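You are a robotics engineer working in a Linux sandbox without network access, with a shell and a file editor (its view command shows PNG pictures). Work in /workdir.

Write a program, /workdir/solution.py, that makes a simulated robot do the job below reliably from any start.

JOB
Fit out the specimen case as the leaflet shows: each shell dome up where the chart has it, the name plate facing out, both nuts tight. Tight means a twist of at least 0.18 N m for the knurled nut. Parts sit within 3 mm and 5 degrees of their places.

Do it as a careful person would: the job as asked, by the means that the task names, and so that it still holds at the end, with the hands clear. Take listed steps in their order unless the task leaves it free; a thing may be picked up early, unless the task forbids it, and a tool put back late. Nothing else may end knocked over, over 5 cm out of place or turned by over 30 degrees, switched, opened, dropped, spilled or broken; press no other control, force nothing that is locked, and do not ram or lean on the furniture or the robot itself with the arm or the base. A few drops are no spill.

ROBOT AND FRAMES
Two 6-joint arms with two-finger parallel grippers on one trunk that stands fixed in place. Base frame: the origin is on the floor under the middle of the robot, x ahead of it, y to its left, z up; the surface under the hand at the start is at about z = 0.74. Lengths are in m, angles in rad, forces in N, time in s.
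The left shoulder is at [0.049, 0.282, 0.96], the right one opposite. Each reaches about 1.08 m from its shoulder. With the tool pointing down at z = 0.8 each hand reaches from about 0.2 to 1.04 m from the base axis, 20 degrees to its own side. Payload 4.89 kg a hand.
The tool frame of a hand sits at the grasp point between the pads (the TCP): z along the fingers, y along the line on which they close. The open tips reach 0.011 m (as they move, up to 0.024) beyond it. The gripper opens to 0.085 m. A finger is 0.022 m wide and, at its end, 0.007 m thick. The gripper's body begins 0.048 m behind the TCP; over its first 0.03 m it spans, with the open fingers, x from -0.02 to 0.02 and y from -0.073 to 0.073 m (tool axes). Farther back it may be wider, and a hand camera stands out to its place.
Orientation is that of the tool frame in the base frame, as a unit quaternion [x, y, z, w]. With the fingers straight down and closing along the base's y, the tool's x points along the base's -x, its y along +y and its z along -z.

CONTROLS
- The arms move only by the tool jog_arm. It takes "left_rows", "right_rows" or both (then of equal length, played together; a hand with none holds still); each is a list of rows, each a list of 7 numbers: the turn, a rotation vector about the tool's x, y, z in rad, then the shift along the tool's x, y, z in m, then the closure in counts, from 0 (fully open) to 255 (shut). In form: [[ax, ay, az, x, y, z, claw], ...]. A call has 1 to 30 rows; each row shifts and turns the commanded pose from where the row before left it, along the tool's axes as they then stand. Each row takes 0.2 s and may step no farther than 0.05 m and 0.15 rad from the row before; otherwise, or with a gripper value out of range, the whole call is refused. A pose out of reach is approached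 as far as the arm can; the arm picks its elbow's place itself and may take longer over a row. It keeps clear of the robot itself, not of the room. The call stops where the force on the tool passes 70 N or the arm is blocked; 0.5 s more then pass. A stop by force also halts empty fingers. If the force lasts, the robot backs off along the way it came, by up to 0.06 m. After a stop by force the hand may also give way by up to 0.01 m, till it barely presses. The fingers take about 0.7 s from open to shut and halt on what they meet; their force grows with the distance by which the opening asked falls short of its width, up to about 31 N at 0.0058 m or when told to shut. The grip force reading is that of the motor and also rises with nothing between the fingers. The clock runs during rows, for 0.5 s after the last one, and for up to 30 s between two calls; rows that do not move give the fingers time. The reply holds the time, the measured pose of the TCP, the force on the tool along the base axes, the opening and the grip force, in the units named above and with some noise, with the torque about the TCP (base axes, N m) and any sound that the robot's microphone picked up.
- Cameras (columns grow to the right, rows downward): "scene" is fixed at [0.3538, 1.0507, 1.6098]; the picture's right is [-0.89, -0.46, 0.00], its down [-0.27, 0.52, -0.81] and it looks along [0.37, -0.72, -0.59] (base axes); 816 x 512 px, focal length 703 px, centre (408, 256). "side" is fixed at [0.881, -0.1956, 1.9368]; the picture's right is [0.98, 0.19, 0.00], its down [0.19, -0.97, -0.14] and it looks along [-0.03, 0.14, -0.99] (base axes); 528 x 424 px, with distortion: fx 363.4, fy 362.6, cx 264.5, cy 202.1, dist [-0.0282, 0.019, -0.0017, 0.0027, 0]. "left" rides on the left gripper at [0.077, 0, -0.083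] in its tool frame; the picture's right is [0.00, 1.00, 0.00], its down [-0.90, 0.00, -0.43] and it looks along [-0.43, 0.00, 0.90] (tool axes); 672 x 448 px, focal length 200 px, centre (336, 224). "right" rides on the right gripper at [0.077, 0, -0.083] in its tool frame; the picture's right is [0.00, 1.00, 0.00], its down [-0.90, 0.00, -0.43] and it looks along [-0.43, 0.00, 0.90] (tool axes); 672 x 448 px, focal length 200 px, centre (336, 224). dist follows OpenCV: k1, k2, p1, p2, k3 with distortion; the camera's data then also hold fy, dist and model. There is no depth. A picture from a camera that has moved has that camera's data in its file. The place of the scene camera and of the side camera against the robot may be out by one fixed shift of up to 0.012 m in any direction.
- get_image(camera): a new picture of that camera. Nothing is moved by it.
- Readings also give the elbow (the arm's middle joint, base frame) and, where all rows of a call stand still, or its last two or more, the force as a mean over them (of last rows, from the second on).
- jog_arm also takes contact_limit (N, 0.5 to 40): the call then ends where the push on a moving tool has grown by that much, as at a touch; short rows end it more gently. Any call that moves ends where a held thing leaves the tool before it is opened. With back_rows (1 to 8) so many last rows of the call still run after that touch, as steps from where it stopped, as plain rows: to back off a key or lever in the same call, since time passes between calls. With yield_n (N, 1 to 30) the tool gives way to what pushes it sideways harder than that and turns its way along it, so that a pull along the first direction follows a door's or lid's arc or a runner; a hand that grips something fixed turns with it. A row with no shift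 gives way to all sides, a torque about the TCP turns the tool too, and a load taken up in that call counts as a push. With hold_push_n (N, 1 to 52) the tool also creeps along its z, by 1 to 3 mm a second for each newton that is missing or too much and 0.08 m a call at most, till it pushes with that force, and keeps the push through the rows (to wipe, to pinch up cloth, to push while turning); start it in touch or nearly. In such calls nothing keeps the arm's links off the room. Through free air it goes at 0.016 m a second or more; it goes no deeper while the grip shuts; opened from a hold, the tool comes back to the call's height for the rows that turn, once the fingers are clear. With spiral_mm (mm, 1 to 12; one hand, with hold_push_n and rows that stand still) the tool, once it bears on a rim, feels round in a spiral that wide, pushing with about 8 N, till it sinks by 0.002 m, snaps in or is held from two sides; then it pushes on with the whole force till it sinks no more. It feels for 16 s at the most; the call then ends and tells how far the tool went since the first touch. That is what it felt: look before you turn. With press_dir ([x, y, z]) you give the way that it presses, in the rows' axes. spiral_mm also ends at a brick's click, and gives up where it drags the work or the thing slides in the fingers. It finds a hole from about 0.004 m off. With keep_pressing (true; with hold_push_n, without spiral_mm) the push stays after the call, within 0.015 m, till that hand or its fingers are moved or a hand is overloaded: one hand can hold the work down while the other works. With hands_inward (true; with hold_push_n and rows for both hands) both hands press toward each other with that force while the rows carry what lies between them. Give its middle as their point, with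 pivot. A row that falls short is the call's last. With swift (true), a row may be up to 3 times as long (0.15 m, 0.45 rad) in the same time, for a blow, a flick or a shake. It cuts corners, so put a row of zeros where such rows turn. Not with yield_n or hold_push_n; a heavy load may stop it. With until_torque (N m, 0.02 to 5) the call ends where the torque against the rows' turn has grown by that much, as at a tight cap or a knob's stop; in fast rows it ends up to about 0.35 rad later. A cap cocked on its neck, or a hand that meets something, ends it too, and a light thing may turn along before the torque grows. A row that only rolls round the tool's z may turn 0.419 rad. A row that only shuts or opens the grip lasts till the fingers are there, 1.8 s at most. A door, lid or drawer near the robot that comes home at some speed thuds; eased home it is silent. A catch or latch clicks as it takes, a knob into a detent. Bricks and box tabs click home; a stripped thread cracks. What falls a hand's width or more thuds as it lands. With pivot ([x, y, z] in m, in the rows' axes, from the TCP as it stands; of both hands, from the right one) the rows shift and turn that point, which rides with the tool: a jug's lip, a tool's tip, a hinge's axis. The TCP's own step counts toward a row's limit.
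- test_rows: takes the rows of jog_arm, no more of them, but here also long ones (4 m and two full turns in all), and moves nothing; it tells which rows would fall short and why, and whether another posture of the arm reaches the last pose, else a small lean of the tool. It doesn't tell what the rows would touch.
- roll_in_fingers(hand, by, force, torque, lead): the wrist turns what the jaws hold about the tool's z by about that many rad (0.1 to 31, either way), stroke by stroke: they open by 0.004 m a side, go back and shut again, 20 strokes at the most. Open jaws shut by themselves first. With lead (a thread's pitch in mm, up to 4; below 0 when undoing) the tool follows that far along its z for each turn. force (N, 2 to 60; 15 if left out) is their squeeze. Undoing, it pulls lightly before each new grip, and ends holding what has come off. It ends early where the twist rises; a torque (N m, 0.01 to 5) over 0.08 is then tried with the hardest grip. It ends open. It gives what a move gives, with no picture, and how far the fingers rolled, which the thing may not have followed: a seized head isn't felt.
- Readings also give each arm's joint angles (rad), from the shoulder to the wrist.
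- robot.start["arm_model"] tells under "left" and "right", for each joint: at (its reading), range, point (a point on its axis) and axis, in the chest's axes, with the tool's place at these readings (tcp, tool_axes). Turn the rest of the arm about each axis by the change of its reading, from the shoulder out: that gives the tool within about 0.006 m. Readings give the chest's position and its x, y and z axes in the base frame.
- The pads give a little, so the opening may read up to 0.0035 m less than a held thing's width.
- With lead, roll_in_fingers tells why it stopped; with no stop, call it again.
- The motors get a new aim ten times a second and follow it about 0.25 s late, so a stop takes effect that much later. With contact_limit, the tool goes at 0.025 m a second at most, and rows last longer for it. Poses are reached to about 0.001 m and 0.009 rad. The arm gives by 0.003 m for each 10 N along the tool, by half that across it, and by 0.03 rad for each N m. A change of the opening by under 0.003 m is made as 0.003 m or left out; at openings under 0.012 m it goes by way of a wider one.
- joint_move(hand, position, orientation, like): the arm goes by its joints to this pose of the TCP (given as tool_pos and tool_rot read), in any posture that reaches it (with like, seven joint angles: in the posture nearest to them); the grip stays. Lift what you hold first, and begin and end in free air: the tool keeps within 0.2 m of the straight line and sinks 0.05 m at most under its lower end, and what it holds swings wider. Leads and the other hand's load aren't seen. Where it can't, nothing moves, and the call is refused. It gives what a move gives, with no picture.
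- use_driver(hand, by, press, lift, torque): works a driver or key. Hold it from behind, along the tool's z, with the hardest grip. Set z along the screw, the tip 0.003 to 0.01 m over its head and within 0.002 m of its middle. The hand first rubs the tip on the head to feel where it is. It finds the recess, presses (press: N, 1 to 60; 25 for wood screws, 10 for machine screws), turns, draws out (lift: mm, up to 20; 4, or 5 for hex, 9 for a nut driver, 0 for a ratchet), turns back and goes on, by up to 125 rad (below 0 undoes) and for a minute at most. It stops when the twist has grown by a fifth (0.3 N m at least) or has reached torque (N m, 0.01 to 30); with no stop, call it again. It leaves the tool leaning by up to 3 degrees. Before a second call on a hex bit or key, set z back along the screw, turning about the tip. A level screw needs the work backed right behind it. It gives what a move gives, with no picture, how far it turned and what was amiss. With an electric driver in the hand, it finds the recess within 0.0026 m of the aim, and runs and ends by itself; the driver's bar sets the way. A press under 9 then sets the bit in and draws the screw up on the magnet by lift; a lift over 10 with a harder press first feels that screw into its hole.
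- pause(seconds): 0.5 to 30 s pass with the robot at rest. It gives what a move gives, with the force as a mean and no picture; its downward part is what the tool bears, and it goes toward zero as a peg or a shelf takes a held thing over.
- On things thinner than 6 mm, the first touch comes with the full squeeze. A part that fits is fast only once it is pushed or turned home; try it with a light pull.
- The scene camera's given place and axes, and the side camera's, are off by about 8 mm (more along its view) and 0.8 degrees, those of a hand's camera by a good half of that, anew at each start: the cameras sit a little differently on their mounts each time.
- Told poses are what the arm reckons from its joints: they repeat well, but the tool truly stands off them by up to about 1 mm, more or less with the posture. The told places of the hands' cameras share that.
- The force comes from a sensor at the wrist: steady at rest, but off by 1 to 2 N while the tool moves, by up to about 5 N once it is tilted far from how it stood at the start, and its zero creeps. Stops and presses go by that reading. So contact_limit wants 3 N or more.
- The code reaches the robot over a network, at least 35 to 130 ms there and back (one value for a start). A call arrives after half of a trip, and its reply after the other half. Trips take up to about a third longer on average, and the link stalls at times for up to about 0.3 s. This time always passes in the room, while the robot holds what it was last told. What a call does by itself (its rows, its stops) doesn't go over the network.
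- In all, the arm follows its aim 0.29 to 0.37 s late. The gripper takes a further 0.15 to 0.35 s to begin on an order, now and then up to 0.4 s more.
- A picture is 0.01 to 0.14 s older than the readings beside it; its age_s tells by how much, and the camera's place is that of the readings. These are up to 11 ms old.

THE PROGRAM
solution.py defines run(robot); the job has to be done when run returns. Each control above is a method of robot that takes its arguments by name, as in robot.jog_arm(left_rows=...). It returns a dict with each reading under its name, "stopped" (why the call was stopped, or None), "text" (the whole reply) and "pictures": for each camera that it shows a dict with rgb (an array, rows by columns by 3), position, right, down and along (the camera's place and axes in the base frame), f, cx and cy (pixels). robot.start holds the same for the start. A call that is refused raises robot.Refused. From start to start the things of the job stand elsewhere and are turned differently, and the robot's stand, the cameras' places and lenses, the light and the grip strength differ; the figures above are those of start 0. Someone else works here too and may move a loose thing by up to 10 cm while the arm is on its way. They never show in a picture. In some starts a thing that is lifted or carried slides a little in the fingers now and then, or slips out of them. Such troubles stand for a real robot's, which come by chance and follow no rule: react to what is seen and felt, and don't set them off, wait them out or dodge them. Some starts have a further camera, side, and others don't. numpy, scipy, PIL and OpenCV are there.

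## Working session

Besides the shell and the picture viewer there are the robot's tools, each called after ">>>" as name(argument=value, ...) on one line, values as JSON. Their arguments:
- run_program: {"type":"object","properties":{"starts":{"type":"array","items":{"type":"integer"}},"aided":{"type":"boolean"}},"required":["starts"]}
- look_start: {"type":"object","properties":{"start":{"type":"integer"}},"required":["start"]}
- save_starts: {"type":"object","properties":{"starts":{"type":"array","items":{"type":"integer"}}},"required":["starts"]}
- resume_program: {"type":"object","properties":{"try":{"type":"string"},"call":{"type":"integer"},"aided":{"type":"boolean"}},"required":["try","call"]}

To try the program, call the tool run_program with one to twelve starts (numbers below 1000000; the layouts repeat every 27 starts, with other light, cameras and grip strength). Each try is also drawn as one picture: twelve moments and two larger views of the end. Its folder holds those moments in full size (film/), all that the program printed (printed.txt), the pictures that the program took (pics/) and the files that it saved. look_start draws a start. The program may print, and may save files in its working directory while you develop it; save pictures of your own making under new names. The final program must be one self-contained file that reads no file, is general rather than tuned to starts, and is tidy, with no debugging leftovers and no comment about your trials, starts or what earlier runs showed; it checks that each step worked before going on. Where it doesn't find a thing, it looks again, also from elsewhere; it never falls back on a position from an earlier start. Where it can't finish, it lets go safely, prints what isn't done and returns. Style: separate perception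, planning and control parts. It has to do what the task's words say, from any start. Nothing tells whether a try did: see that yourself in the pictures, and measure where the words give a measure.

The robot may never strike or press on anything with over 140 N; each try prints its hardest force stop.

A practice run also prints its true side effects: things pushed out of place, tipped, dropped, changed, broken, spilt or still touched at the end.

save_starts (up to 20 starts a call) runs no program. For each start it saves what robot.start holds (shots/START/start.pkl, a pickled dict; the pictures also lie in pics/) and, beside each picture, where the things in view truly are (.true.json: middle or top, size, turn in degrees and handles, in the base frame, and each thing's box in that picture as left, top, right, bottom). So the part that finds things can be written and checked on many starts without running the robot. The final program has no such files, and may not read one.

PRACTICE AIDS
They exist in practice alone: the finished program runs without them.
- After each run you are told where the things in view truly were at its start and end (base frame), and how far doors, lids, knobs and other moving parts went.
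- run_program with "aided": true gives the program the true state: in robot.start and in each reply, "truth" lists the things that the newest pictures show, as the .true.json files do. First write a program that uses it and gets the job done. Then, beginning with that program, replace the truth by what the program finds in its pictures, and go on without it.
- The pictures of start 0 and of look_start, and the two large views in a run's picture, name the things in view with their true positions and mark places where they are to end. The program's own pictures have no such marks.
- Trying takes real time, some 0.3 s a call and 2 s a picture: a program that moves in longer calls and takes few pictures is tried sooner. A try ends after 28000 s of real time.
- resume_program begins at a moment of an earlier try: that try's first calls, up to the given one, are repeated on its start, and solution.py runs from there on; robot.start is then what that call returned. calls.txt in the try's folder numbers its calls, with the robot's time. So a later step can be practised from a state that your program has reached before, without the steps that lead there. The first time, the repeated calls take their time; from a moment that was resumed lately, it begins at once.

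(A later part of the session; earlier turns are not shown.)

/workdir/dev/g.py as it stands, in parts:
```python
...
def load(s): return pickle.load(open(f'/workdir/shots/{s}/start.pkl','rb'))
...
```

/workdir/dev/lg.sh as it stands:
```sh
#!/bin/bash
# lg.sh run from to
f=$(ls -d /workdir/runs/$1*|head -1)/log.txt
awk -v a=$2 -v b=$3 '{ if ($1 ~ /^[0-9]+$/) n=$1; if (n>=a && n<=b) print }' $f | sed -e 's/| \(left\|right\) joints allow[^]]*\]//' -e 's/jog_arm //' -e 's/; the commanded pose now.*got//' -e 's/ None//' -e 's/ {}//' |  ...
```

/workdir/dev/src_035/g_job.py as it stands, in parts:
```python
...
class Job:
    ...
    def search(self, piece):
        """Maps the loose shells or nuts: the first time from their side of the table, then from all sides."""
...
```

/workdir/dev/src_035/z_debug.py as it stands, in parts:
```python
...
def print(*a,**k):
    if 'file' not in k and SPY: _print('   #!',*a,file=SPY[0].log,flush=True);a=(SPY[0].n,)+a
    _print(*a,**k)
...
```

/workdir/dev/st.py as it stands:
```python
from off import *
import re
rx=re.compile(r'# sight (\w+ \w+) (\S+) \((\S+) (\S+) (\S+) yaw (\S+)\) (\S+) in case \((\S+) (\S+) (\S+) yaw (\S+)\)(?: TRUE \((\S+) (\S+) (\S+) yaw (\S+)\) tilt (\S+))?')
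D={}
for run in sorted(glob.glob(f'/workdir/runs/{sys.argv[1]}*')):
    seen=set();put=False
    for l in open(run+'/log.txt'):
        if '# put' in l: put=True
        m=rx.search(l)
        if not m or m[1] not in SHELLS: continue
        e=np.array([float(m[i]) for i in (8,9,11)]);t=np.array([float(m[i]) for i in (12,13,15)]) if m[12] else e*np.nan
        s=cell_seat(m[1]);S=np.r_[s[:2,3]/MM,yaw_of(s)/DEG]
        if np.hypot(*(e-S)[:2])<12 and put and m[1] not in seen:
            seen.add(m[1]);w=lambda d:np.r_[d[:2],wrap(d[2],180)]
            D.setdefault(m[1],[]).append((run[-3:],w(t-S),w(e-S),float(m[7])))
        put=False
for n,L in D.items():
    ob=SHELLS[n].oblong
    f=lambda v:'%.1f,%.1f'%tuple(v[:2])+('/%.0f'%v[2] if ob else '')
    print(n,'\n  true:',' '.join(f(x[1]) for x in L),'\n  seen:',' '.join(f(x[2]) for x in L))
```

```bash
cd /workdir/dev; cat > pa.py <<'E'
import glob,re,sys
for run in sorted(glob.glob('/workdir/runs/03[25]*'))+sorted(glob.glob('/workdir/runs/02[78]*')):
    L=open(run+'/log.txt').read().split('\n');cur=None;out=[]
    for i,l in enumerate(L):
        m=re.match(r'\s+# sight (\w+ \w+)',l)
        if m: cur=m[1];sl=l
        m=re.match(r'\s+# down width (\S+) opening (\S+) room (\S+) high (\S+)',l)
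        if m and cur==sys.argv[1] and float(m[1])>float(sys.argv[2]):
            gaps=[]
            for k in L[i+1:i+14]:
                g=re.search(r' gap (0\.\d+) ',k)
                if 'sight' in k or '#!' in k: gaps.append(k[5:45]);break
                if g: gaps.append('%.1f'%(float(g[1])*1e3))
            print(run[-12:],L[i-3].split()[0],m.groups(),' '.join(gaps))
E
python3 pa.py "young paua" 36 | cut -c1-200
```

```text
032_start108 # ('40.84', '42.00', '0.06', '0.18') 41.5 38.9 38.3 38.3 38.3 42.0 42.0 85.3 sight young paua 0.02 (727.6 210.9 740.0
032_start108 # ('41.59', '44.00', '0.90', '0.01') 44.1 38.9 38.3 38.3 38.3 42.0 42.0 84.4 sight young paua 0.02 (728.6 211.1 740.0
032_start115 # ('42.27', '44.00', '-0.62', '0.01') 43.5 41.2 41.2 41.2 41.2 45.2 45.2 85.3 sight young paua 0.02 (739.3 209.6 740.0
032_start117 # ('40.13', '44.00', '1.75', '0.01') 43.9 34.5 34.0 34.0 34.0 34.0 38.0 38.0 85.1
032_start117 # ('37.94', '40.00', '0.94', '0.24') 39.6 37.3 0.0  placing the young paua: the left hand w
032_start117 # ('37.94', '43.00', '0.89', '0.33') 43.2 37.3 0.0  placing the young paua: the left hand w
032_start118 # ('40.84', '44.00', '-0.66', '0.05') 44.0 34.9 34.9 34.9 34.9 34.9 39.6 39.6 84.8
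032_start118 # ('38.68', '42.00', '1.14', '0.13') 41.6 33.2 33.2 33.2 33.2 33.2 37.9 37.9 84.8
032_start118 # ('38.68', '43.00', '1.56', '0.12') 43.3 35.1 35.1 35.1 35.1 35.1 40.0 40.0 84.8
032_start118 # ('40.13', '45.00', '0.78', '-0.08') 44.8 33.6 33.6 33.6 33.6 33.6 37.2 37.2 85.3
032_start118 # ('38.68', '43.00', '1.15', '0.03') 42.4 35.6 35.6 35.6 35.6 40.0 40.0 85.3 sight young paua 0.02 (748.7 321.2 740.0
032_start118 # ('37.32', '38.00', '0.17', '0.06') 38.4 34.9 34.9 34.9 34.9 34.9 39.6 39.6 85.3
032_start118 # ('36.09', '40.00', '-0.58', '0.27') 40.0 35.1 35.1 35.1 35.1 35.1 40.0 40.0 84.8
032_start118 # ('38.68', '42.00', '1.66', '0.30') 41.6 33.6 33.6 33.6 33.6 33.6 37.9 37.9 85.3
032_start118 # ('38.68', '44.00', '1.89', '0.05') 44.0 35.1 35.1 35.1 35.1 35.1 40.0 40.0 84.4
032_start118 # ('40.84', '44.00', '1.14', '-0.04') 43.5 33.6 33.6 33.6 33.6 33.6 37.2 37.2 85.3
032_start118 # ('38.68', '43.00', '2.03', '-0.10') 42.8 35.1 35.1 35.1 35.1 35.1 40.0 40.0 84.8
032_start118 # ('39.37', '43.00', '1.38', '0.25') 42.8 33.2 33.2 33.2 33.2 33.2 37.7 37.7 85.3
032_start118 # ('39.37', '44.00', '1.68', '0.16') 43.5 35.1 35.1 35.1 35.1 35.1 40.0 40.0  placing the young paua: the young paua 
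032_start118 # ('40.13', '43.00', '-0.29', '0.17') 42.8 33.6 33.6 33.6 33.6 33.6 38.4 38.4 84.8
032_start118 # ('42.27', '39.00', '-2.41', '4.04') 38.4 36.8 38.8 38.8 85.3 sight young paua 0.02 (746.5 147.5 748.0
032_start118 # ('38.68', '40.00', '0.08', '0.14') 40.0 36.4 34.0 34.0 34.0 37.7 37.7 85.3 sight young paua 0.02 (747.7 324.0 740.0
032_start119 # ('43.78', '55.78', '6.00', '0.28') 56.1 41.8 41.8 41.8 41.8 46.5 46.5 84.9 sight young paua 0.02 (892.9 409.1 740.0
032_start119 # ('41.59', '45.00', '1.36', '-0.35') 45.3 41.5 41.5 41.5 41.5 45.9 45.9 85.3 sight young paua 0.02 (799.4 330.2 740.0
032_start119 # ('39.37', '31.00', '-6.07', '13.99') 30.7 25.7 30.7 30.7 84.9 sight young paua 0.02 (680.5 -86.8 748.0
032_start119 # ('39.37', '30.00', '-7.33', '13.80') 30.1 23.9 30.1 30.1 84.3 sight young paua 0.02 (679.7 -84.8 748.0
032_start119 # ('36.66', '31.00', '-8.84', '10.38') 30.7 16.4 30.7 30.7 84.9 sight young paua 0.02 (680.5 -84.8 748.0
032_start119 # ('36.66', '34.00', '-8.70', '10.07') 34.4 19.2 19.2 33.2 33.2 84.3 sight young paua 0.02 (680.9 -84.4 748.0
032_start119 # ('40.13', '34.00', '-3.09', '13.07') 33.5 29.5 33.5 33.5 84.9 sight young paua 0.02 (682.1 -87.2 748.0
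032_start119 # ('38.68', '34.00', '-2.88', '12.47') 34.1 30.1 34.1 34.1 84.9 sight young paua 0.02 (684.5 -86.4 748.0
032_start119 # ('40.13', '44.00', '-1.23', '-0.10') 44.0 34.4 34.4 34.4 34.4 34.4 38.7 38.7 85.3
032_start119 # ('40.13', '43.00', '0.79', '-0.05') 42.5 35.3 35.3 35.3 35.3 35.3 39.7 39.7 85.3
032_start119 # ('36.66', '43.00', '2.98', '-0.05') 43.7 38.7 38.7 38.7 38.7 42.8 42.8  placing the young paua: the young paua 
032_start119 # ('37.32', '42.00', '-0.66', '-0.06') 41.5 34.1 34.1 33.5 33.5 33.5 38.1 38.1 84.9
032_start119 # ('36.09', '35.00', '-3.14', '8.96') 34.7 30.1 34.7 34.7 85.3 sight young paua 0.02 (691.9 -96.4 748.0
032_start119 # ('38.68', '45.00', '2.58', '-0.19') 44.3 33.2 33.2 33.2 33.2 33.2 37.2 37.2  placing the young paua: the young paua 
032_start119 # ('37.32', '44.00', '2.96', '-0.28') 44.3 36.3 36.3 36.3 36.3 40.9 40.9 85.3 sight young paua 0.02 (703.1 219.1 740.0
032_start119 # ('39.37', '45.00', '2.49', '-0.18') 45.0 34.4 34.4 34.4 34.4 34.4 38.7 38.7 84.9
032_start119 # ('37.94', '41.00', '1.46', '7.83') 40.9 36.9 40.9 40.9 84.9 sight young paua 0.02 (700.7 -98.8 748.0
032_start119 # ('37.32', '42.00', '0.40', '7.92') 42.5 37.5 41.5 41.5 84.9 sight young paua 0.02 (693.6 -88.9 748.0
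032_start119 # ('36.66', '43.00', '3.02', '0.31') 43.1 32.9 32.9 32.9 32.9 32.9 37.2 37.2 85.3
032_start119 # ('42.27', '42.00', '-2.80', '13.14') 41.5 36.9 41.5 41.5 85.3 sight young paua 0.02 (691.5 -95.1 748.0
032_start119 # ('42.27', '43.00', '-1.41', '13.21') 43.1 39.1 43.1 43.1  checking the young paua: the young paua
032_start119 # ('41.59', '44.00', '-1.00', '13.01') 43.7 39.7 43.7 43.7 84.9 sight young paua 0.02 (688.7 -94.3 748.0
032_start119 # ('39.37', '44.00', '1.49', '12.81') 43.1 39.7 43.7 43.7 84.3 sight young paua 0.02 (687.9 -93.9 748.0
032_start119 # ('39.37', '44.00', '2.25', '11.91') 44.3 40.3 44.3 44.3 84.3 sight young paua 0.02 (687.9 -95.9 748.0
032_start119 # ('42.27', '42.00', '-3.35', '0.22') 41.5 34.1 34.1 34.1 34.1 34.1 38.4 38.4 84.9
032_start119 # ('36.66', '39.00', '-0.03', '0.57') 39.1 33.5 33.5 33.5 33.5 33.5 38.1 38.1 84.9
032_start119 # ('36.66', '43.00', '-1.88', '0.42') 42.8 32.9 32.9 32.9 32.9 32.9 37.2 37.2 84.9
032_start119 # ('36.09', '36.00', '-1.97', '7.66') 36.0 31.9 36.0 36.0 84.9 sight young paua 0.02 (692.1 -77.7 748.0
032_start119 # ('42.27', '36.00', '-3.28', '4.36') 36.0 33.2 35.7 35.7 84.9 sight young paua 0.02 (697.7 -82.5 748.0
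032_start119 # ('37.32', '44.00', '1.60', '0.22') 44.3 40.0 40.0 39.7 39.7 45.0 45.0 84.9 sight young paua 0.02 (662.6 -268.6 740.
032_start119 # ('39.37', '44.00', '0.50', '-0.16') 44.3 35.3 35.3 35.3 35.3 35.3 39.7 39.7 84.9
032_start119 # ('36.09', '34.00', '-5.12', '0.67') 33.5 32.9 32.9 32.9 32.9 32.9 37.2 37.2 85.3
032_start119 # ('37.32', '37.00', '-1.23', '0.49') 36.9 33.5 33.5 33.5 33.5 33.5 38.4 38.4 84.9
032_start119 # ('36.09', '37.00', '0.18', '7.05') 37.2 34.4 36.9 36.9 85.3 sight young paua 0.02 (682.5 -93.6 748.0
032_start119 # ('40.84', '40.00', '-2.40', '13.06') 40.0 36.0 40.3 40.0 84.9 sight young paua 0.02 (692.6 -96.3 748.0
032_start119 # ('39.37', '41.00', '-0.16', '13.57') 40.3 36.3 40.3 40.3 85.3 sight young paua 0.02 (692.2 -95.9 748.0
032_start119 # ('40.13', '41.00', '-0.13', '12.74') 40.9 37.2 41.2 41.2 84.9 sight young paua 0.02 (685.4 -98.7 748.0
032_start119 # ('36.09', '43.00', '2.56', '8.62') 42.8 38.7 42.8 42.8 84.9 sight young paua 0.02 (690.6 -93.9 748.0
032_start119 # ('37.32', '44.00', '2.75', '0.28') 44.0 33.2 33.2 33.2 33.2 33.2 37.2 37.2  checking the young paua: the young paua
032_start119 # ('40.13', '40.00', '-2.35', '13.84') 40.0 34.7 40.0 40.0 85.3 sight young paua 0.02 (693.7 -95.8 748.0
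032_start119 # ('40.13', '42.00', '-0.94', '13.34') 41.8 38.4 41.2 41.2 84.3 sight young paua 0.02 (692.9 -96.2 748.0
032_start119 # ('40.13', '42.00', '-0.56', '13.43') 41.8 38.1 41.8 41.8 84.3 sight young paua 0.02 (691.7 -96.6 748.0
032_start119 # ('39.37', '41.00', '0.31', '13.24') 40.3 36.9 40.9 40.9 85.3 sight young paua 0.02 (690.9 -96.6 748.0
032_start119 # ('38.68', '42.00', '0.92', '11.85') 42.5 38.4 41.2 41.2 84.3 sight young paua 0.02 (685.7 -99.0 748.0
032_start119 # ('36.09', '42.00', '2.95', '8.55') 41.5 37.5 41.5 41.5 84.9 sight young paua 0.02 (686.5 -97.0 748.0
032_start119 # ('38.68', '44.00', '2.47', '0.21') 43.7 34.1 34.1 34.1 34.1 34.1 38.1 38.1 85.3
032_start120 # ('38.68', '39.00', '-0.05', '-0.02') 38.7 38.0 38.0 38.0 38.0 41.5 41.5 84.5 sight young paua 0.02 (721.3 201.1 740.0
035_start200 # ('40.84', '44.00', '1.58', '0.93') 43.6 40.4 40.4 40.4 40.4 45.2 45.2 85.2 sight young paua 0.02 (798.7 330.3 740.0
035_start207 # ('40.84', '44.00', '1.43', '0.50') 43.7 34.7 34.7 34.7 34.7 39.5 39.5 85.1 sight young paua 0.02 (748.2 199.3 740.0
035_start209 # ('40.13', '45.00', '1.18', '0.36') 45.2 37.6 37.6 37.6 37.6 42.0 42.0 85.2 sight young paua 0.02 (701.1 199.2 740.0
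035_start210 # ('40.84', '43.00', '0.22', '0.11') 43.2 40.9 40.9 40.9 40.9 45.5 45.5 84.5 sight young paua 0.02 (760.3 190.6 740.0
/028_start49 # ('36.09', '42.00', '1.16', '19.52') 42.1 37.8 42.1 42.1 85.0 sight young paua 0.02 (746.0 29.8 748.0 
/028_start49 # ('36.09', '42.00', '1.31', '17.53') 41.3 37.1 41.3 41.3 85.0 sight young paua 0.02 (746.0 30.2 748.0 
/028_start49 # ('36.09', '42.00', '1.39', '19.32') 42.1 37.8 42.1 42.1 85.0 sight young paua 0.02 (745.6 30.6 748.0 
/028_start49 # ('36.66', '42.00', '1.23', '19.42') 42.1 37.8 42.1 42.1 84.2 sight young paua 0.02 (746.0 30.2 748.0 
/028_start49 # ('36.09', '42.00', '1.31', '19.12') 42.1 37.8 42.1 42.5 84.6 sight young paua 0.02 (745.6 29.8 748.0 
/028_start49 # ('36.09', '41.00', '1.96', '16.35') 40.6 36.3 40.6 40.6 84.6 sight young paua 0.02 (745.6 30.6 748.0 
/028_start49 # ('36.09', '42.00', '1.74', '19.43') 41.7 37.4 41.7 41.7 84.6 sight young paua 0.02 (745.6 31.0 748.0 
/028_start49 # ('36.09', '41.00', '2.09', '19.33') 41.0 36.7 41.0 41.0 85.0 sight young paua 0.02 (745.6 30.6 748.0 
/028_start49 # ('36.09', '42.00', '1.30', '19.34') 42.1 37.8 42.1 42.1 84.2 sight young paua 0.02 (746.0 31.0 748.0 
/028_start49 # ('36.09', '42.00', '2.86', '19.92') 41.7 37.4 41.7 41.7 85.0 sight young paua 0.02 (746.8 34.6 748.0 
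/028_start49 # ('36.66', '40.00', '1.29', '19.43') 39.4 35.1 39.4 39.4 84.6 sight young paua 0.02 (745.6 31.0 748.0 
/028_start49 # ('36.09', '41.00', '2.16', '19.24') 41.3 37.1 41.3 41.3 85.0 sight young paua 0.02 (745.6 31.4 748.0 
/028_start49 # ('36.66', '42.00', '1.24', '19.53') 42.5 38.2 42.5 42.5 85.0 sight young paua 0.02 (745.2 31.4 748.0 
/028_start49 # ('36.66', '42.00', '1.40', '19.43') 42.1 37.8 42.1 42.1 85.0 sight young paua 0.02 (745.2 31.4 748.0 
/028_start49 # ('36.66', '40.00', '1.58', '16.55') 40.6 36.3 40.2 40.6 84.2 sight young paua 0.02 (746.0 34.2 748.0 
/028_start49 # ('36.09', '41.00', '2.21', '17.05') 40.6 36.3 40.6 40.6 84.6 sight young paua 0.02 (745.2 34.2 748.0 
/028_start49 # ('36.09', '41.00', '1.85', '19.43') 41.0 36.7 41.0 41.0 84.6 sight young paua 0.02 (745.2 33.8 748.0 
/028_start51 # ('37.32', '44.00', '2.04', '20.21') 43.6 39.6 43.6 43.6 85.1 sight young paua 0.02 (775.6 24.6 748.0 
/028_start51 # ('37.94', '43.00', '2.46', '0.68') 42.5 35.6 35.6 35.6 35.6 39.6 39.6 84.4 sight young paua 0.02 (719.4 211.5 740.0
/028_start65 # ('43.56', '55.56', '6.00', '0.84') 55.4 41.9 41.9 41.9 41.9 45.9 45.9 84.8 sight young paua 0.02 (892.1 410.1 740.0
/028_start65 # ('36.66', '36.00', '-4.17', '20.38') 35.6 27.7 35.6 35.6 85.1 sight young paua 0.02 (696.3 -104.4 748.
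/028_start65 # ('36.66', '36.00', '-4.24', '20.05') 35.3 27.1 35.3 35.3 85.1 sight young paua 0.02 (696.3 -104.4 748.
/028_start65 # ('36.66', '44.00', '-4.35', '19.91') 43.9 28.1 43.9 43.9 85.1 sight young paua 0.02 (702.3 -104.4 748.
/028_start65 # ('38.68', '44.00', '1.93', '20.02') 43.6 39.6 43.6 43.6 84.8 sight young paua 0.02 (701.9 -104.4 748.
/028_start65 # ('38.68', '42.00', '1.28', '18.52') 41.9 38.0 41.9 41.9 85.1 sight young paua 0.02 (696.3 -104.8 748.
/028_start65 # ('36.66', '44.00', '-4.52', '19.92') 43.6 27.7 43.6 43.6 84.8 sight young paua 0.02 (696.7 -104.8 748.
/028_start65 # ('36.66', '44.00', '-4.52', '17.02') 43.9 26.7 43.6 43.9 85.1 sight young paua 0.02 (702.3 -105.2 748.
/028_start65 # ('38.68', '44.00', '1.91', '23.61') 43.9 39.9 43.9 43.9  young paua: the young paua didn't come 
/028_start65 # ('38.68', '44.00', '1.57', '19.61') 44.6 39.6 43.6 43.6 84.8 sight young paua 0.02 (701.9 -104.8 748.
/028_start65 # ('37.32', '44.00', '2.66', '18.61') 43.6 39.6 43.6 43.6 84.8 sight young paua 0.02 (701.9 -105.6 748.
/028_start65 # ('38.68', '44.00', '1.42', '19.51') 43.9 39.9 43.9 43.9 85.1 sight young paua 0.02 (701.5 -105.2 748.
/028_start65 # ('39.37', '43.00', '1.41', '17.04') 42.2 39.3 43.2 43.2 85.1 sight young paua 0.02 (701.9 -105.6 748.
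/028_start65 # ('38.68', '44.00', '1.57', '19.72') 43.6 39.6 43.6 43.6 84.5 sight young paua 0.02 (701.9 -105.6 748.
/028_start65 # ('38.68', '44.00', '1.72', '23.51') 44.6 39.6 43.6 43.6 84.8 sight young paua 0.02 (701.9 -105.6 748.
/028_start65 # ('38.68', '44.00', '1.64', '19.91') 43.9 39.9 43.9 43.9 84.8 sight young paua 0.02 (701.9 -105.6 748.
/028_start65 # ('38.68', '44.00', '1.59', '19.91') 43.6 39.6 43.6 43.6  young paua: the young paua didn't come 
/028_start65 # ('39.37', '43.00', '1.32', '17.83') 42.9 38.9 42.9 42.9 85.1 sight young paua 0.02 (702.3 -106.0 748.
/028_start65 # ('38.68', '43.00', '2.10', '19.93') 42.2 38.3 42.2 42.2 84.8 sight young paua 0.02 (702.3 -106.4 748.
/028_start65 # ('38.68', '44.00', '1.75', '19.71') 43.6 39.6 43.6 43.6 84.8 sight young paua 0.02 (701.9 -106.0 748.
/028_start65 # ('39.37', '43.00', '1.46', '19.91') 43.2 39.3 43.2 43.2 84.8 sight young paua 0.02 (701.5 -106.4 748.
/028_start65 # ('39.37', '43.00', '1.09', '23.81') 43.2 38.3 42.2 42.2 84.8 sight young paua 0.02 (701.9 -106.0 748.
/028_start65 # ('39.37', '43.00', '1.46', '20.11') 42.9 38.9 42.9 42.9 85.1 sight young paua 0.02 (701.9 -106.4 748.
/028_start65 # ('39.37', '43.00', '1.22', '18.12') 42.2 38.3 42.2 42.2 85.1 sight young paua 0.02 (702.3 -106.4 748.
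/028_start65 # ('38.68', '44.00', '1.75', '19.91') 44.6 40.3 44.6 44.6  young paua: the young paua didn't come 
/028_start65 # ('39.37', '43.00', '1.55', '19.32') 43.2 39.3 43.2 43.2 85.1 sight young paua 0.02 (702.3 -106.4 748.
/028_start65 # ('38.68', '44.00', '1.75', '19.32') 43.6 39.6 43.6 43.6 84.8 sight young paua 0.02 (701.9 -106.0 748.
/028_start65 # ('39.37', '43.00', '1.50', '19.61') 42.9 38.9 42.9 42.9 85.1 sight young paua 0.02 (702.7 -106.0 748.
/028_start65 # ('38.68', '43.00', '1.97', '19.72') 43.2 39.3 43.2 43.2 85.1 sight young paua 0.02 (702.3 -106.4 748.
/028_start65 # ('38.68', '44.00', '1.94', '19.91') 43.6 39.6 43.6 43.6 84.5 sight young paua 0.02 (701.9 -106.4 748.
/028_start65 # ('39.37', '43.00', '1.35', '19.82') 42.9 38.9 42.9 42.9 85.1 sight young paua 0.02 (701.9 -106.4 748.
/028_start65 # ('39.37', '43.00', '1.43', '19.92') 42.2 38.3 42.2 42.2 85.1 sight young paua 0.02 (702.3 -106.4 748.
/028_start65 # ('38.68', '44.00', '1.77', '19.81') 43.9 39.9 43.9 43.9  young paua: the young paua didn't come 
/028_start66 # ('37.94', '34.00', '-8.73', '15.37') 33.7 19.6 33.7 33.7 84.4 sight young paua 0.02 (755.3 -5.9 748.0 
/028_start66 # ('36.66', '33.00', '-8.36', '15.38') 32.6 19.6 32.6 32.6 84.7 sight young paua 0.02 (759.3 -0.7 748.0 
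/028_start66 # ('38.68', '40.00', '-2.51', '13.43') 39.6 33.7 39.6 39.6 85.1 sight young paua 0.02 (761.3 -0.7 748.0 
/028_start66 # ('38.68', '37.00', '-0.97', '8.85') 37.4 33.3 37.4 37.4 84.7 sight young paua 0.02 (760.9 1.3 748.0 y
/028_start66 # ('37.32', '40.00', '0.12', '17.03') 39.6 35.5 39.6 39.6 84.4 sight young paua 0.02 (756.5 3.3 748.0 y
/028_start66 # ('37.94', '38.00', '-0.10', '1.39') 37.4 34.4 34.4 34.4 34.4 34.4 38.9 38.9 85.1
/028_start69 # ('40.13', '43.00', '-0.17', '10.83') 42.4 38.4 42.4 42.4 84.8 sight young paua 0.02 (750.7 -57.7 748.0
/028_start69 # ('39.37', '37.00', '-3.19', '1.26') 36.7 33.6 33.6 33.6 33.6 33.6 37.6 37.9 84.8
/028_start69 # ('36.09', '40.00', '1.68', '26.13') 39.1 35.2 40.4 40.4  young paua: the young paua didn't come 
/028_start69 # ('38.68', '40.00', '-0.64', '24.73') 40.4 36.4 40.4 40.0 85.2 sight young paua 0.02 (765.8 -56.8 748.0
/028_start69 # ('36.09', '40.00', '1.07', '19.63') 39.1 35.2 39.1 39.1 84.8 sight young paua 0.02 (760.2 -52.4 748.0
/028_start69 # ('38.68', '40.00', '-0.68', '21.03') 39.6 35.5 39.6 39.6 84.8 sight young paua 0.02 (767.0 -57.2 748.0
/028_start69 # ('38.68', '39.00', '-0.72', '1.04') 38.9 32.9 32.9 32.9 32.9 32.9 37.2 37.2 85.2
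/028_start69 # ('40.13', '44.00', '0.69', '20.71') 43.7 39.6 43.7 43.7 84.8 sight young paua 0.02 (749.2 -53.8 748.0
/028_start69 # ('40.13', '44.00', '0.78', '20.82') 43.7 39.6 43.7 43.7 85.2 sight young paua 0.02 (748.8 -53.4 748.0
/028_start69 # ('40.13', '44.00', '0.52', '20.61') 43.7 39.6 43.7 43.7  young paua: the young paua didn't come 
```

```bash
cd /workdir; ls v | head -50; ls runs | head -30 | tr '\n' ' '; ls runs/001*/pics runs/002*/pics runs/003*/pics 2>/dev/null | grep png | tr '\n' ' '
```

```text
a.png
b.png
gm.png
m0.png
m12.png
m18.png
m24.png
m30.png
m6.png
003_start5 004_start0 005_start0 006_start0 007_start0 008_start0 009_start0 010_start1 010_start2 010_start3 010_start4 010_start5 010_start6 010_start7 010_start8 010_start9 011_start0 012_start0 013_start0 014_start0 015_start0 016_start0 017_start0 018_start0 019_start0 020_start0 021_start0 022_start0 023_start0 024_start0 000_left.png 000_right.png 000_scene.png 000_side.png 
```

View /workdir/start0/pics/000_scene.png

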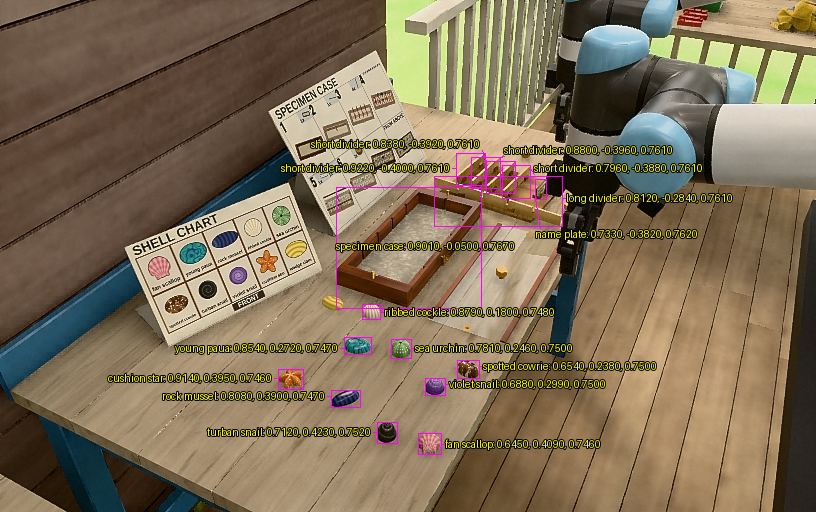

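```bash
cd /workdir; ls runs/004_start0/ runs/003_start5 runs/005_start0 runs/003_start5/pics runs/004_start0/pics pics 2>/dev/null | tr '\n' ' '; head -c 1500 dev/e1.py
```

```text
pics:  runs/003_start5: pics  runs/003_start5/pics: 000_left.json 000_left.png 000_right.json 000_right.png 000_scene.json 000_scene.png 000_side.json 000_side.png  runs/004_start0/: calls.txt case0.pkl case1.pkl case2.pkl case3.pkl chart0.pkl film film.png leaf0.pkl leafa0.pkl leafa1.pkl leafa2.pkl leafb0.pkl leafb1.pkl leafb2.pkl lid0.pkl lid1.pkl lid2.pkl nut0.pkl nut1.pkl pics printed.txt rack0.pkl rack1.pkl rack2.pkl rack3.pkl rack4.pkl shell0.pkl shell1.pkl solution.py  runs/004_start0/pics: 000_left.json 000_left.png 000_right.json 000_right.png 000_scene.json 000_scene.png 000_side.json 000_side.png 002_right.json 002_right.png 004_right.json 004_right.png 007_right.json 007_right.png 009_right.json 009_right.png 012_right.json 012_right.png 014_right.json 014_right.png 018_right.json 018_right.png 020_right.json 020_right.png 025_right.json 025_right.png 027_right.json 027_right.png 029_right.json 029_right.png 033_right.json 033_right.png 035_right.json 035_right.png 037_right.json 037_right.png 040_right.json 040_right.png 042_right.json 042_right.png 044_right.json 044_right.png 046_right.json 046_right.png 049_right.json 049_right.png 051_right.json 051_right.png 054_right.json 054_right.png 056_right.json 056_right.png 060_left.json 060_left.png 062_left.json 062_left.png 064_left.json 064_left.png  runs/005_start0: calls.txt film film.png g0.pkl g1.pkl g2.pkl k0.pkl k1.pkl k2.pkl pics printed.txt solution.py from ed import sub
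sub('b_things.py',
'''    return min((cell_seat(name) for name in SHELLS), key=lambda seat: distance(seat, pose))''',
'''    return rigid(position=min(map(cell_seat, SHELLS), key=lambda seat: distance(seat, pose))[:3, 3])''')
sub('e_plan.py',
'< 0.804 and','< 0.808 and',
'for sway in (0, 2, -2, 4, -4, 6, -6)]','for sway in (0, 3, -3, 5, -5, 7, -7, 9, -9)]',
'''    for lean in np.arange(0, 43, 3) * DEG:
''','''    for lean in np.arange(0, 46, 3) * DEG:
''',
'''            return lean
    return np.inf
''','''            break
    return lean
''',
'''def plate_by_corner(''','''def lane_to(goal, start, case):
    """Poses that lead round the back of the case to the goal, so that a load passes over little of what is fitted."""
    frame = squared(case)
    (x0, y0, _), (x1, y1, _) = apply(inverse(frame), [start[:3, 3], goal[:3, 3]])
    corners = [(np.sign(x0) * 0.215, 0.125)] * int(y0 < 0.125 and abs(x0) > 0.184) + [(x1, 0.125)] * int(abs(x0) > 0.184 or y0 > 0.08)
    return [shifted(goal, frame[:3, :2] @ (x - x1, y - y1)) for x, y in corners]


def filling_order(case):
    """The shells of the row nearer to the robot come first, from the right."""
    seats = {shell: inverse(squared(case)) @ case @ cell_seat(name) for name, shell in SHELLS.items()}
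    return sorted(seats, key=lambda shell: (seats[shell][1, 3] > 0, -seats[shell][0, 3]))


def plate_by_corner(''',
'''def in_place(piece, pose, place):
    angle = wrap(yaw_of(inverse(place) @ pose), np.pi) * pie
```

```bash
cd /workdir; python3 - <<'E'
import pickle,cv2,numpy as np
ims=[]
for n in ('leafa2','leafb2','leafb1','chart0'):
    d=pickle.load(open(f'runs/004_start0/{n}.pkl','rb'));p=d if 'rgb' in d else [v for v in d.values() if isinstance(v,dict) and 'rgb' in v][0]
    ims.append(cv2.resize(np.ascontiguousarray(np.asarray(p['rgb'])[::-1,::-1,::-1]),None,fx=1.3,fy=1.3,interpolation=cv2.INTER_CUBIC))
cv2.imwrite('v/a.png',np.vstack([np.hstack(ims[:2]),np.hstack(ims[2:])]))
E
```

```text
(no output)
```

View /workdir/v/a.png

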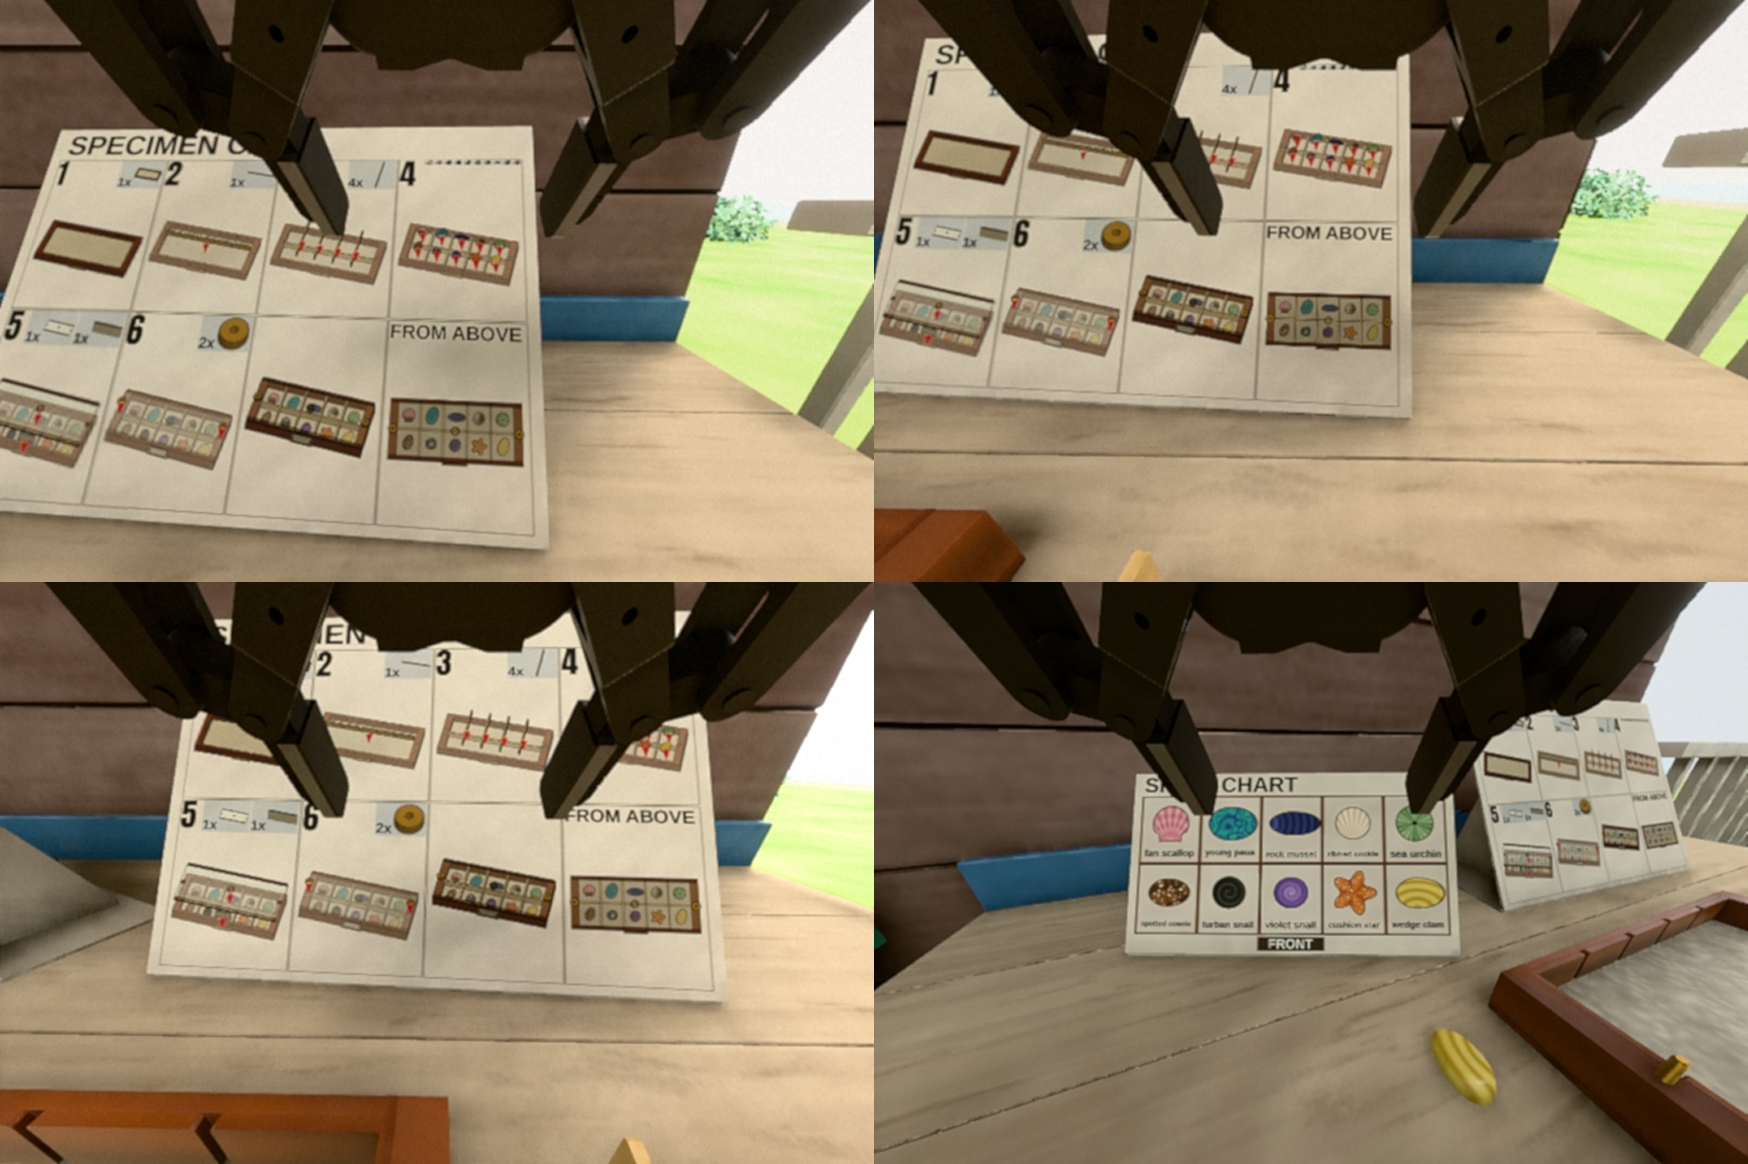

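```bash
cd /workdir/dev; python3 st.py 032 | grep -i paua | cut -c1-400; echo; python3 st.py 035 | cut -c1-400; ./lg.sh 035_start202 168 182 190
```

```text
young paua 

fan scallop 
  true: 0.1,-0.6 0.1,-0.6 -1.0,-0.5 -0.8,0.9 -1.3,-0.8 0.6,-1.3 1.0,-0.3 -0.2,-1.1 -0.9,0.2 1.2,-0.9 -1.3,0.7 0.9,0.3 
  seen: 0.0,0.3 -0.3,0.6 -0.4,-0.8 -0.8,1.0 -0.2,-1.1 0.6,-0.9 0.7,0.1 0.4,-0.6 -0.3,-0.7 1.5,-0.8 -0.4,0.4 1.1,1.7
young paua 
  true: 1.3,0.2/-7 0.4,3.0/-7 -0.2,0.3/-5 1.9,0.2/-5 -1.1,0.1/-3 0.1,-0.4/-4 -0.9,-0.4/-6 -0.6,0.9/-6 1.1,2.5/-6 -1.6,2.2/-4 -0.9,1.2/-5 
  seen: 0.3,-0.2/-8 0.2,3.2/-6 -0.1,0.8/-4 2.0,1.1/-4 0.5,-0.6/-2 0.7,-0.1/-3 0.3,-0.3/-6 0.2,0.7/-5 1.3,2.0/-3 -1.4,1.3/-6 -0.6,1.7/-5
rock mussel 
  true: 0.3,-1.2/-0 1.1,-0.2/0 0.4,-0.6/-1 0.4,0.6/1 -1.2,0.7/-1 0.8,1.5/1 0.2,-0.3/0 -0.1,-0.2/-0 -0.2,-0.2/0 -0.6,0.3/0 -1.5,1.4/0 -0.0,-0.9/0 
  seen: -0.2,-1.2/-0 0.8,-0.1/0 0.7,0.1/-1 0.9,0.5/1 -0.0,-0.4/1 1.2,1.2/3 0.6,0.3/1 0.4,0.0/-1 -0.2,-0.5/-1 -0.5,0.7/0 -0.7,0.6/0 0.0,0.1/0
sea urchin 
  true: 0.1,-1.3 0.3,-0.3 0.1,-1.0 -0.8,-1.8 0.2,0.1 -1.5,0.7 0.8,0.8 0.4,1.5 -0.4,-0.4 1.0,0.5 0.6,-1.4 1.8,0.0 
  seen: -0.5,-1.5 0.5,-0.3 -0.2,-0.7 -0.3,-1.6 -0.1,0.5 0.0,0.7 0.4,0.5 0.2,1.1 -0.2,-0.2 0.1,0.0 0.7,-0.6 0.5,0.4
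spotted cowrie 
  true: 0.1,0.3/-1 0.0,-1.5/-1 -0.5,-0.1/-1 0.6,0.1/-4 -0.8,1.2/11 0.3,-0.6/-1 -0.7,-0.7/-1 0.0,0.7/-1 0.0,1.0/0 0.5,-1.4/1 0.4,0.3/0 1.0,-1.2/-1 
  seen: 0.0,0.2/1 -0.1,-1.0/0 -0.4,-0.4/-5 1.2,0.2/-5 0.0,0.1/12 0.5,-0.2/-1 -0.4,-1.2/-2 0.2,0.5/-4 0.2,0.5/-1 0.6,-0.9/1 0.6,-0.4/-2 0.6,-0.2/0
violet snail 
  true: 0.5,-0.3 -0.5,0.2 -0.8,0.1 -0.5,0.4 0.2,1.5 -0.2,1.2 -0.3,0.5 0.3,-0.3 -0.1,-0.7 0.7,-1.2 -1.1,1.2 0.8,0.8 
  seen: -0.4,-0.4 0.1,1.3 -0.0,0.3 -0.3,0.0 0.8,0.2 1.1,1.4 0.6,0.7 -0.5,-0.3 -0.2,-0.9 0.4,-0.9 -1.3,0.1 0.9,1.5
cushion star 
  true: 0.5,1.1 2.7,0.9 -2.8,-1.0 -2.0,0.1 2.4,-0.2 1.0,2.6 -1.7,-1.8 1.1,1.1 -1.6,1.7 1.6,1.6 -2.3,-0.7 2.1,-0.3 
  seen: -0.1,-1.1 1.2,1.3 -0.8,-0.5 -0.3,0.6 0.8,-0.4 0.8,1.1 -0.3,-0.2 -0.2,0.7 0.4,0.3 2.0,-0.1 -0.4,0.5 0.7,-0.8
wedge clam 
  true: nan,nan/nan nan,nan/nan nan,nan/nan nan,nan/nan nan,nan/nan nan,nan/nan nan,nan/nan nan,nan/nan nan,nan/nan nan,nan/nan nan,nan/nan nan,nan/nan 
  seen: -0.6,-0.5/0 1.4,-0.4/4 -0.4,0.0/-1 0.8,0.8/1 0.4,0.4/-0 2.4,1.7/-1 -1.6,1.2/-1 0.1,1.3/2 0.3,1.5/1 0.2,1.0/-5 0.2,1.8/1 1.1,1.3/-4
turban snail 
  true: -0.5,0.9 -0.9,0.2 0.6,-0.7 0.2,1.8 -0.1,2.1 -1.1,-0.6 -0.8,0.4 0.1,-0.5 0.6,-1.0 -1.0,0.8 -0.1,-1.2 
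  seen: -0.4,0.4 -1.5,0.2 1.2,-0.4 1.4,1.3 0.7,2.1 -0.2,-0.2 -0.8,-0.3 0.1,-0.5 -1.0,-0.5 -0.6,0.6 -0.3,0.1
ribbed cockle 
  true: 0.2,-0.7 0.7,-0.7 -0.9,-0.7 0.0,-0.5 -1.2,0.8 -1.6,0.6 -0.5,-0.6 -1.6,0.1 0.0,-0.2 -1.5,0.4 2.1,-0.2 
  seen: -0.1,-1.0 1.5,0.4 0.0,-0.4 -0.7,-0.3 -0.1,0.5 -1.5,0.6 0.0,-1.3 -0.7,0.4 1.0,1.0 -1.9,-0.2 1.9,0.7
168 left 15 t 346.7 [0.8796, 0.1007, 0.919] [0.003, 1.0, 0.001, -0.001] F [0.1, -0.2, -0.8] M [0.02, 0.0, 0.01] gap 0.0848 0.0 
169 get_image left
170 left 9 t 349.2 [0.8598, 0.3513, 0.9498] [0.002, 1.0, 0.0, 0.0] F [0.6, -0.8, -0.6] M [0.12, 0.08, 0.02] gap 0.0848 0.0 
171 get_image left
172 left 6 t 351.2 [0.7391, 0.2616, 0.9194] [0.003, 1.0, 0.001, 0.0] F [-0.1, 0.8, -0.1] M [-0.12, -0.02, 0.02] gap 0.0848 0.1 
173 get_image left
   # found False fan scallop (830.0 282.0 740.0 yaw 0.00) young paua (716.0 290.0 740.0 yaw 0.00) rock mussel (800.0 208.0 740.0 yaw 0.00) ribbed cockle (920.0 176.0 740.0 yaw 0.00) sea urch
174 left 9 t 354.4 [0.963, 0.3114, 0.8207] [0.003, 1.0, 0.001, -0.001] F [-0.2, -0.2, 0.0] M [0.03, -0.01, 0.02] gap 0.0848 0.2 
175 get_image left
   # sight wedge clam 0.02 (947.6 308.0 740.0 yaw 100.00) 0.90 in case (-417.0 218.5 0.0 yaw -167.26) 
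176 left 12 t 358.0 [0.9478, 0.3078, 0.7918] [0.645, 0.764, 0.0, 0.0] F [0.3, 0.2, -0.1] M [-0.04, 0.04, 0.04] gap 0.0413 0.0 
177 left 14 {'contact_limit': 3} t 361.5 [0.9475, 0.308, 0.7621] [0.645, 0.764, 0.0, 0.0] F [0.8, -0.3, 0.3] M [0.03, 0.14, 0.03] gap 0.0413 0.0 stopped in row 14 (left hand): the force on t
   # down width 29.00 opening 41.00 room 6.00 high 0.02 yaw -80.00
178 left 1 t 362.4 [0.9475, 0.3078, 0.7631] [0.645, 0.764, 0.0, 0.0] F [0.6, -0.6, -0.7] M [0.07, 0.1, 0.04] gap 0.0413 0.1 
179 left 1 t 363.9 [0.9474, 0.3075, 0.7637] [0.645, 0.764, 0.0, 0.0] F [0.3, -0.4, 0.7] M [0.06, 0.04, 0.02] gap 0.0 15.8 
180 left 1 t 365.2 [0.9474, 0.3075, 0.7641] [0.645, 0.764, 0.0, 0.0] F [0.4, 0.2, 0.2] M [0.01, 0.02, 0.02] gap 0.0081 0.1 
   #! placing the wedge clam: the left hand missed its grip
181 left 2 t 366.2 [0.9477, 0.3078, 0.8297] [0.645, 0.764, 0.001, 0.001] F [-0.4, 0.3, -1.2] M [-0.06, -0.06, 0.01] gap 0.0081 0.0 
182 right 1 t 367.1 [0.5602, -0.5007, 0.98] [0.001, 1.0, 0.001, -0.001] F [0.3, -0.1, 0.4] M [0.03, 0.03, 0.04] gap 0.0853 0.1 
```

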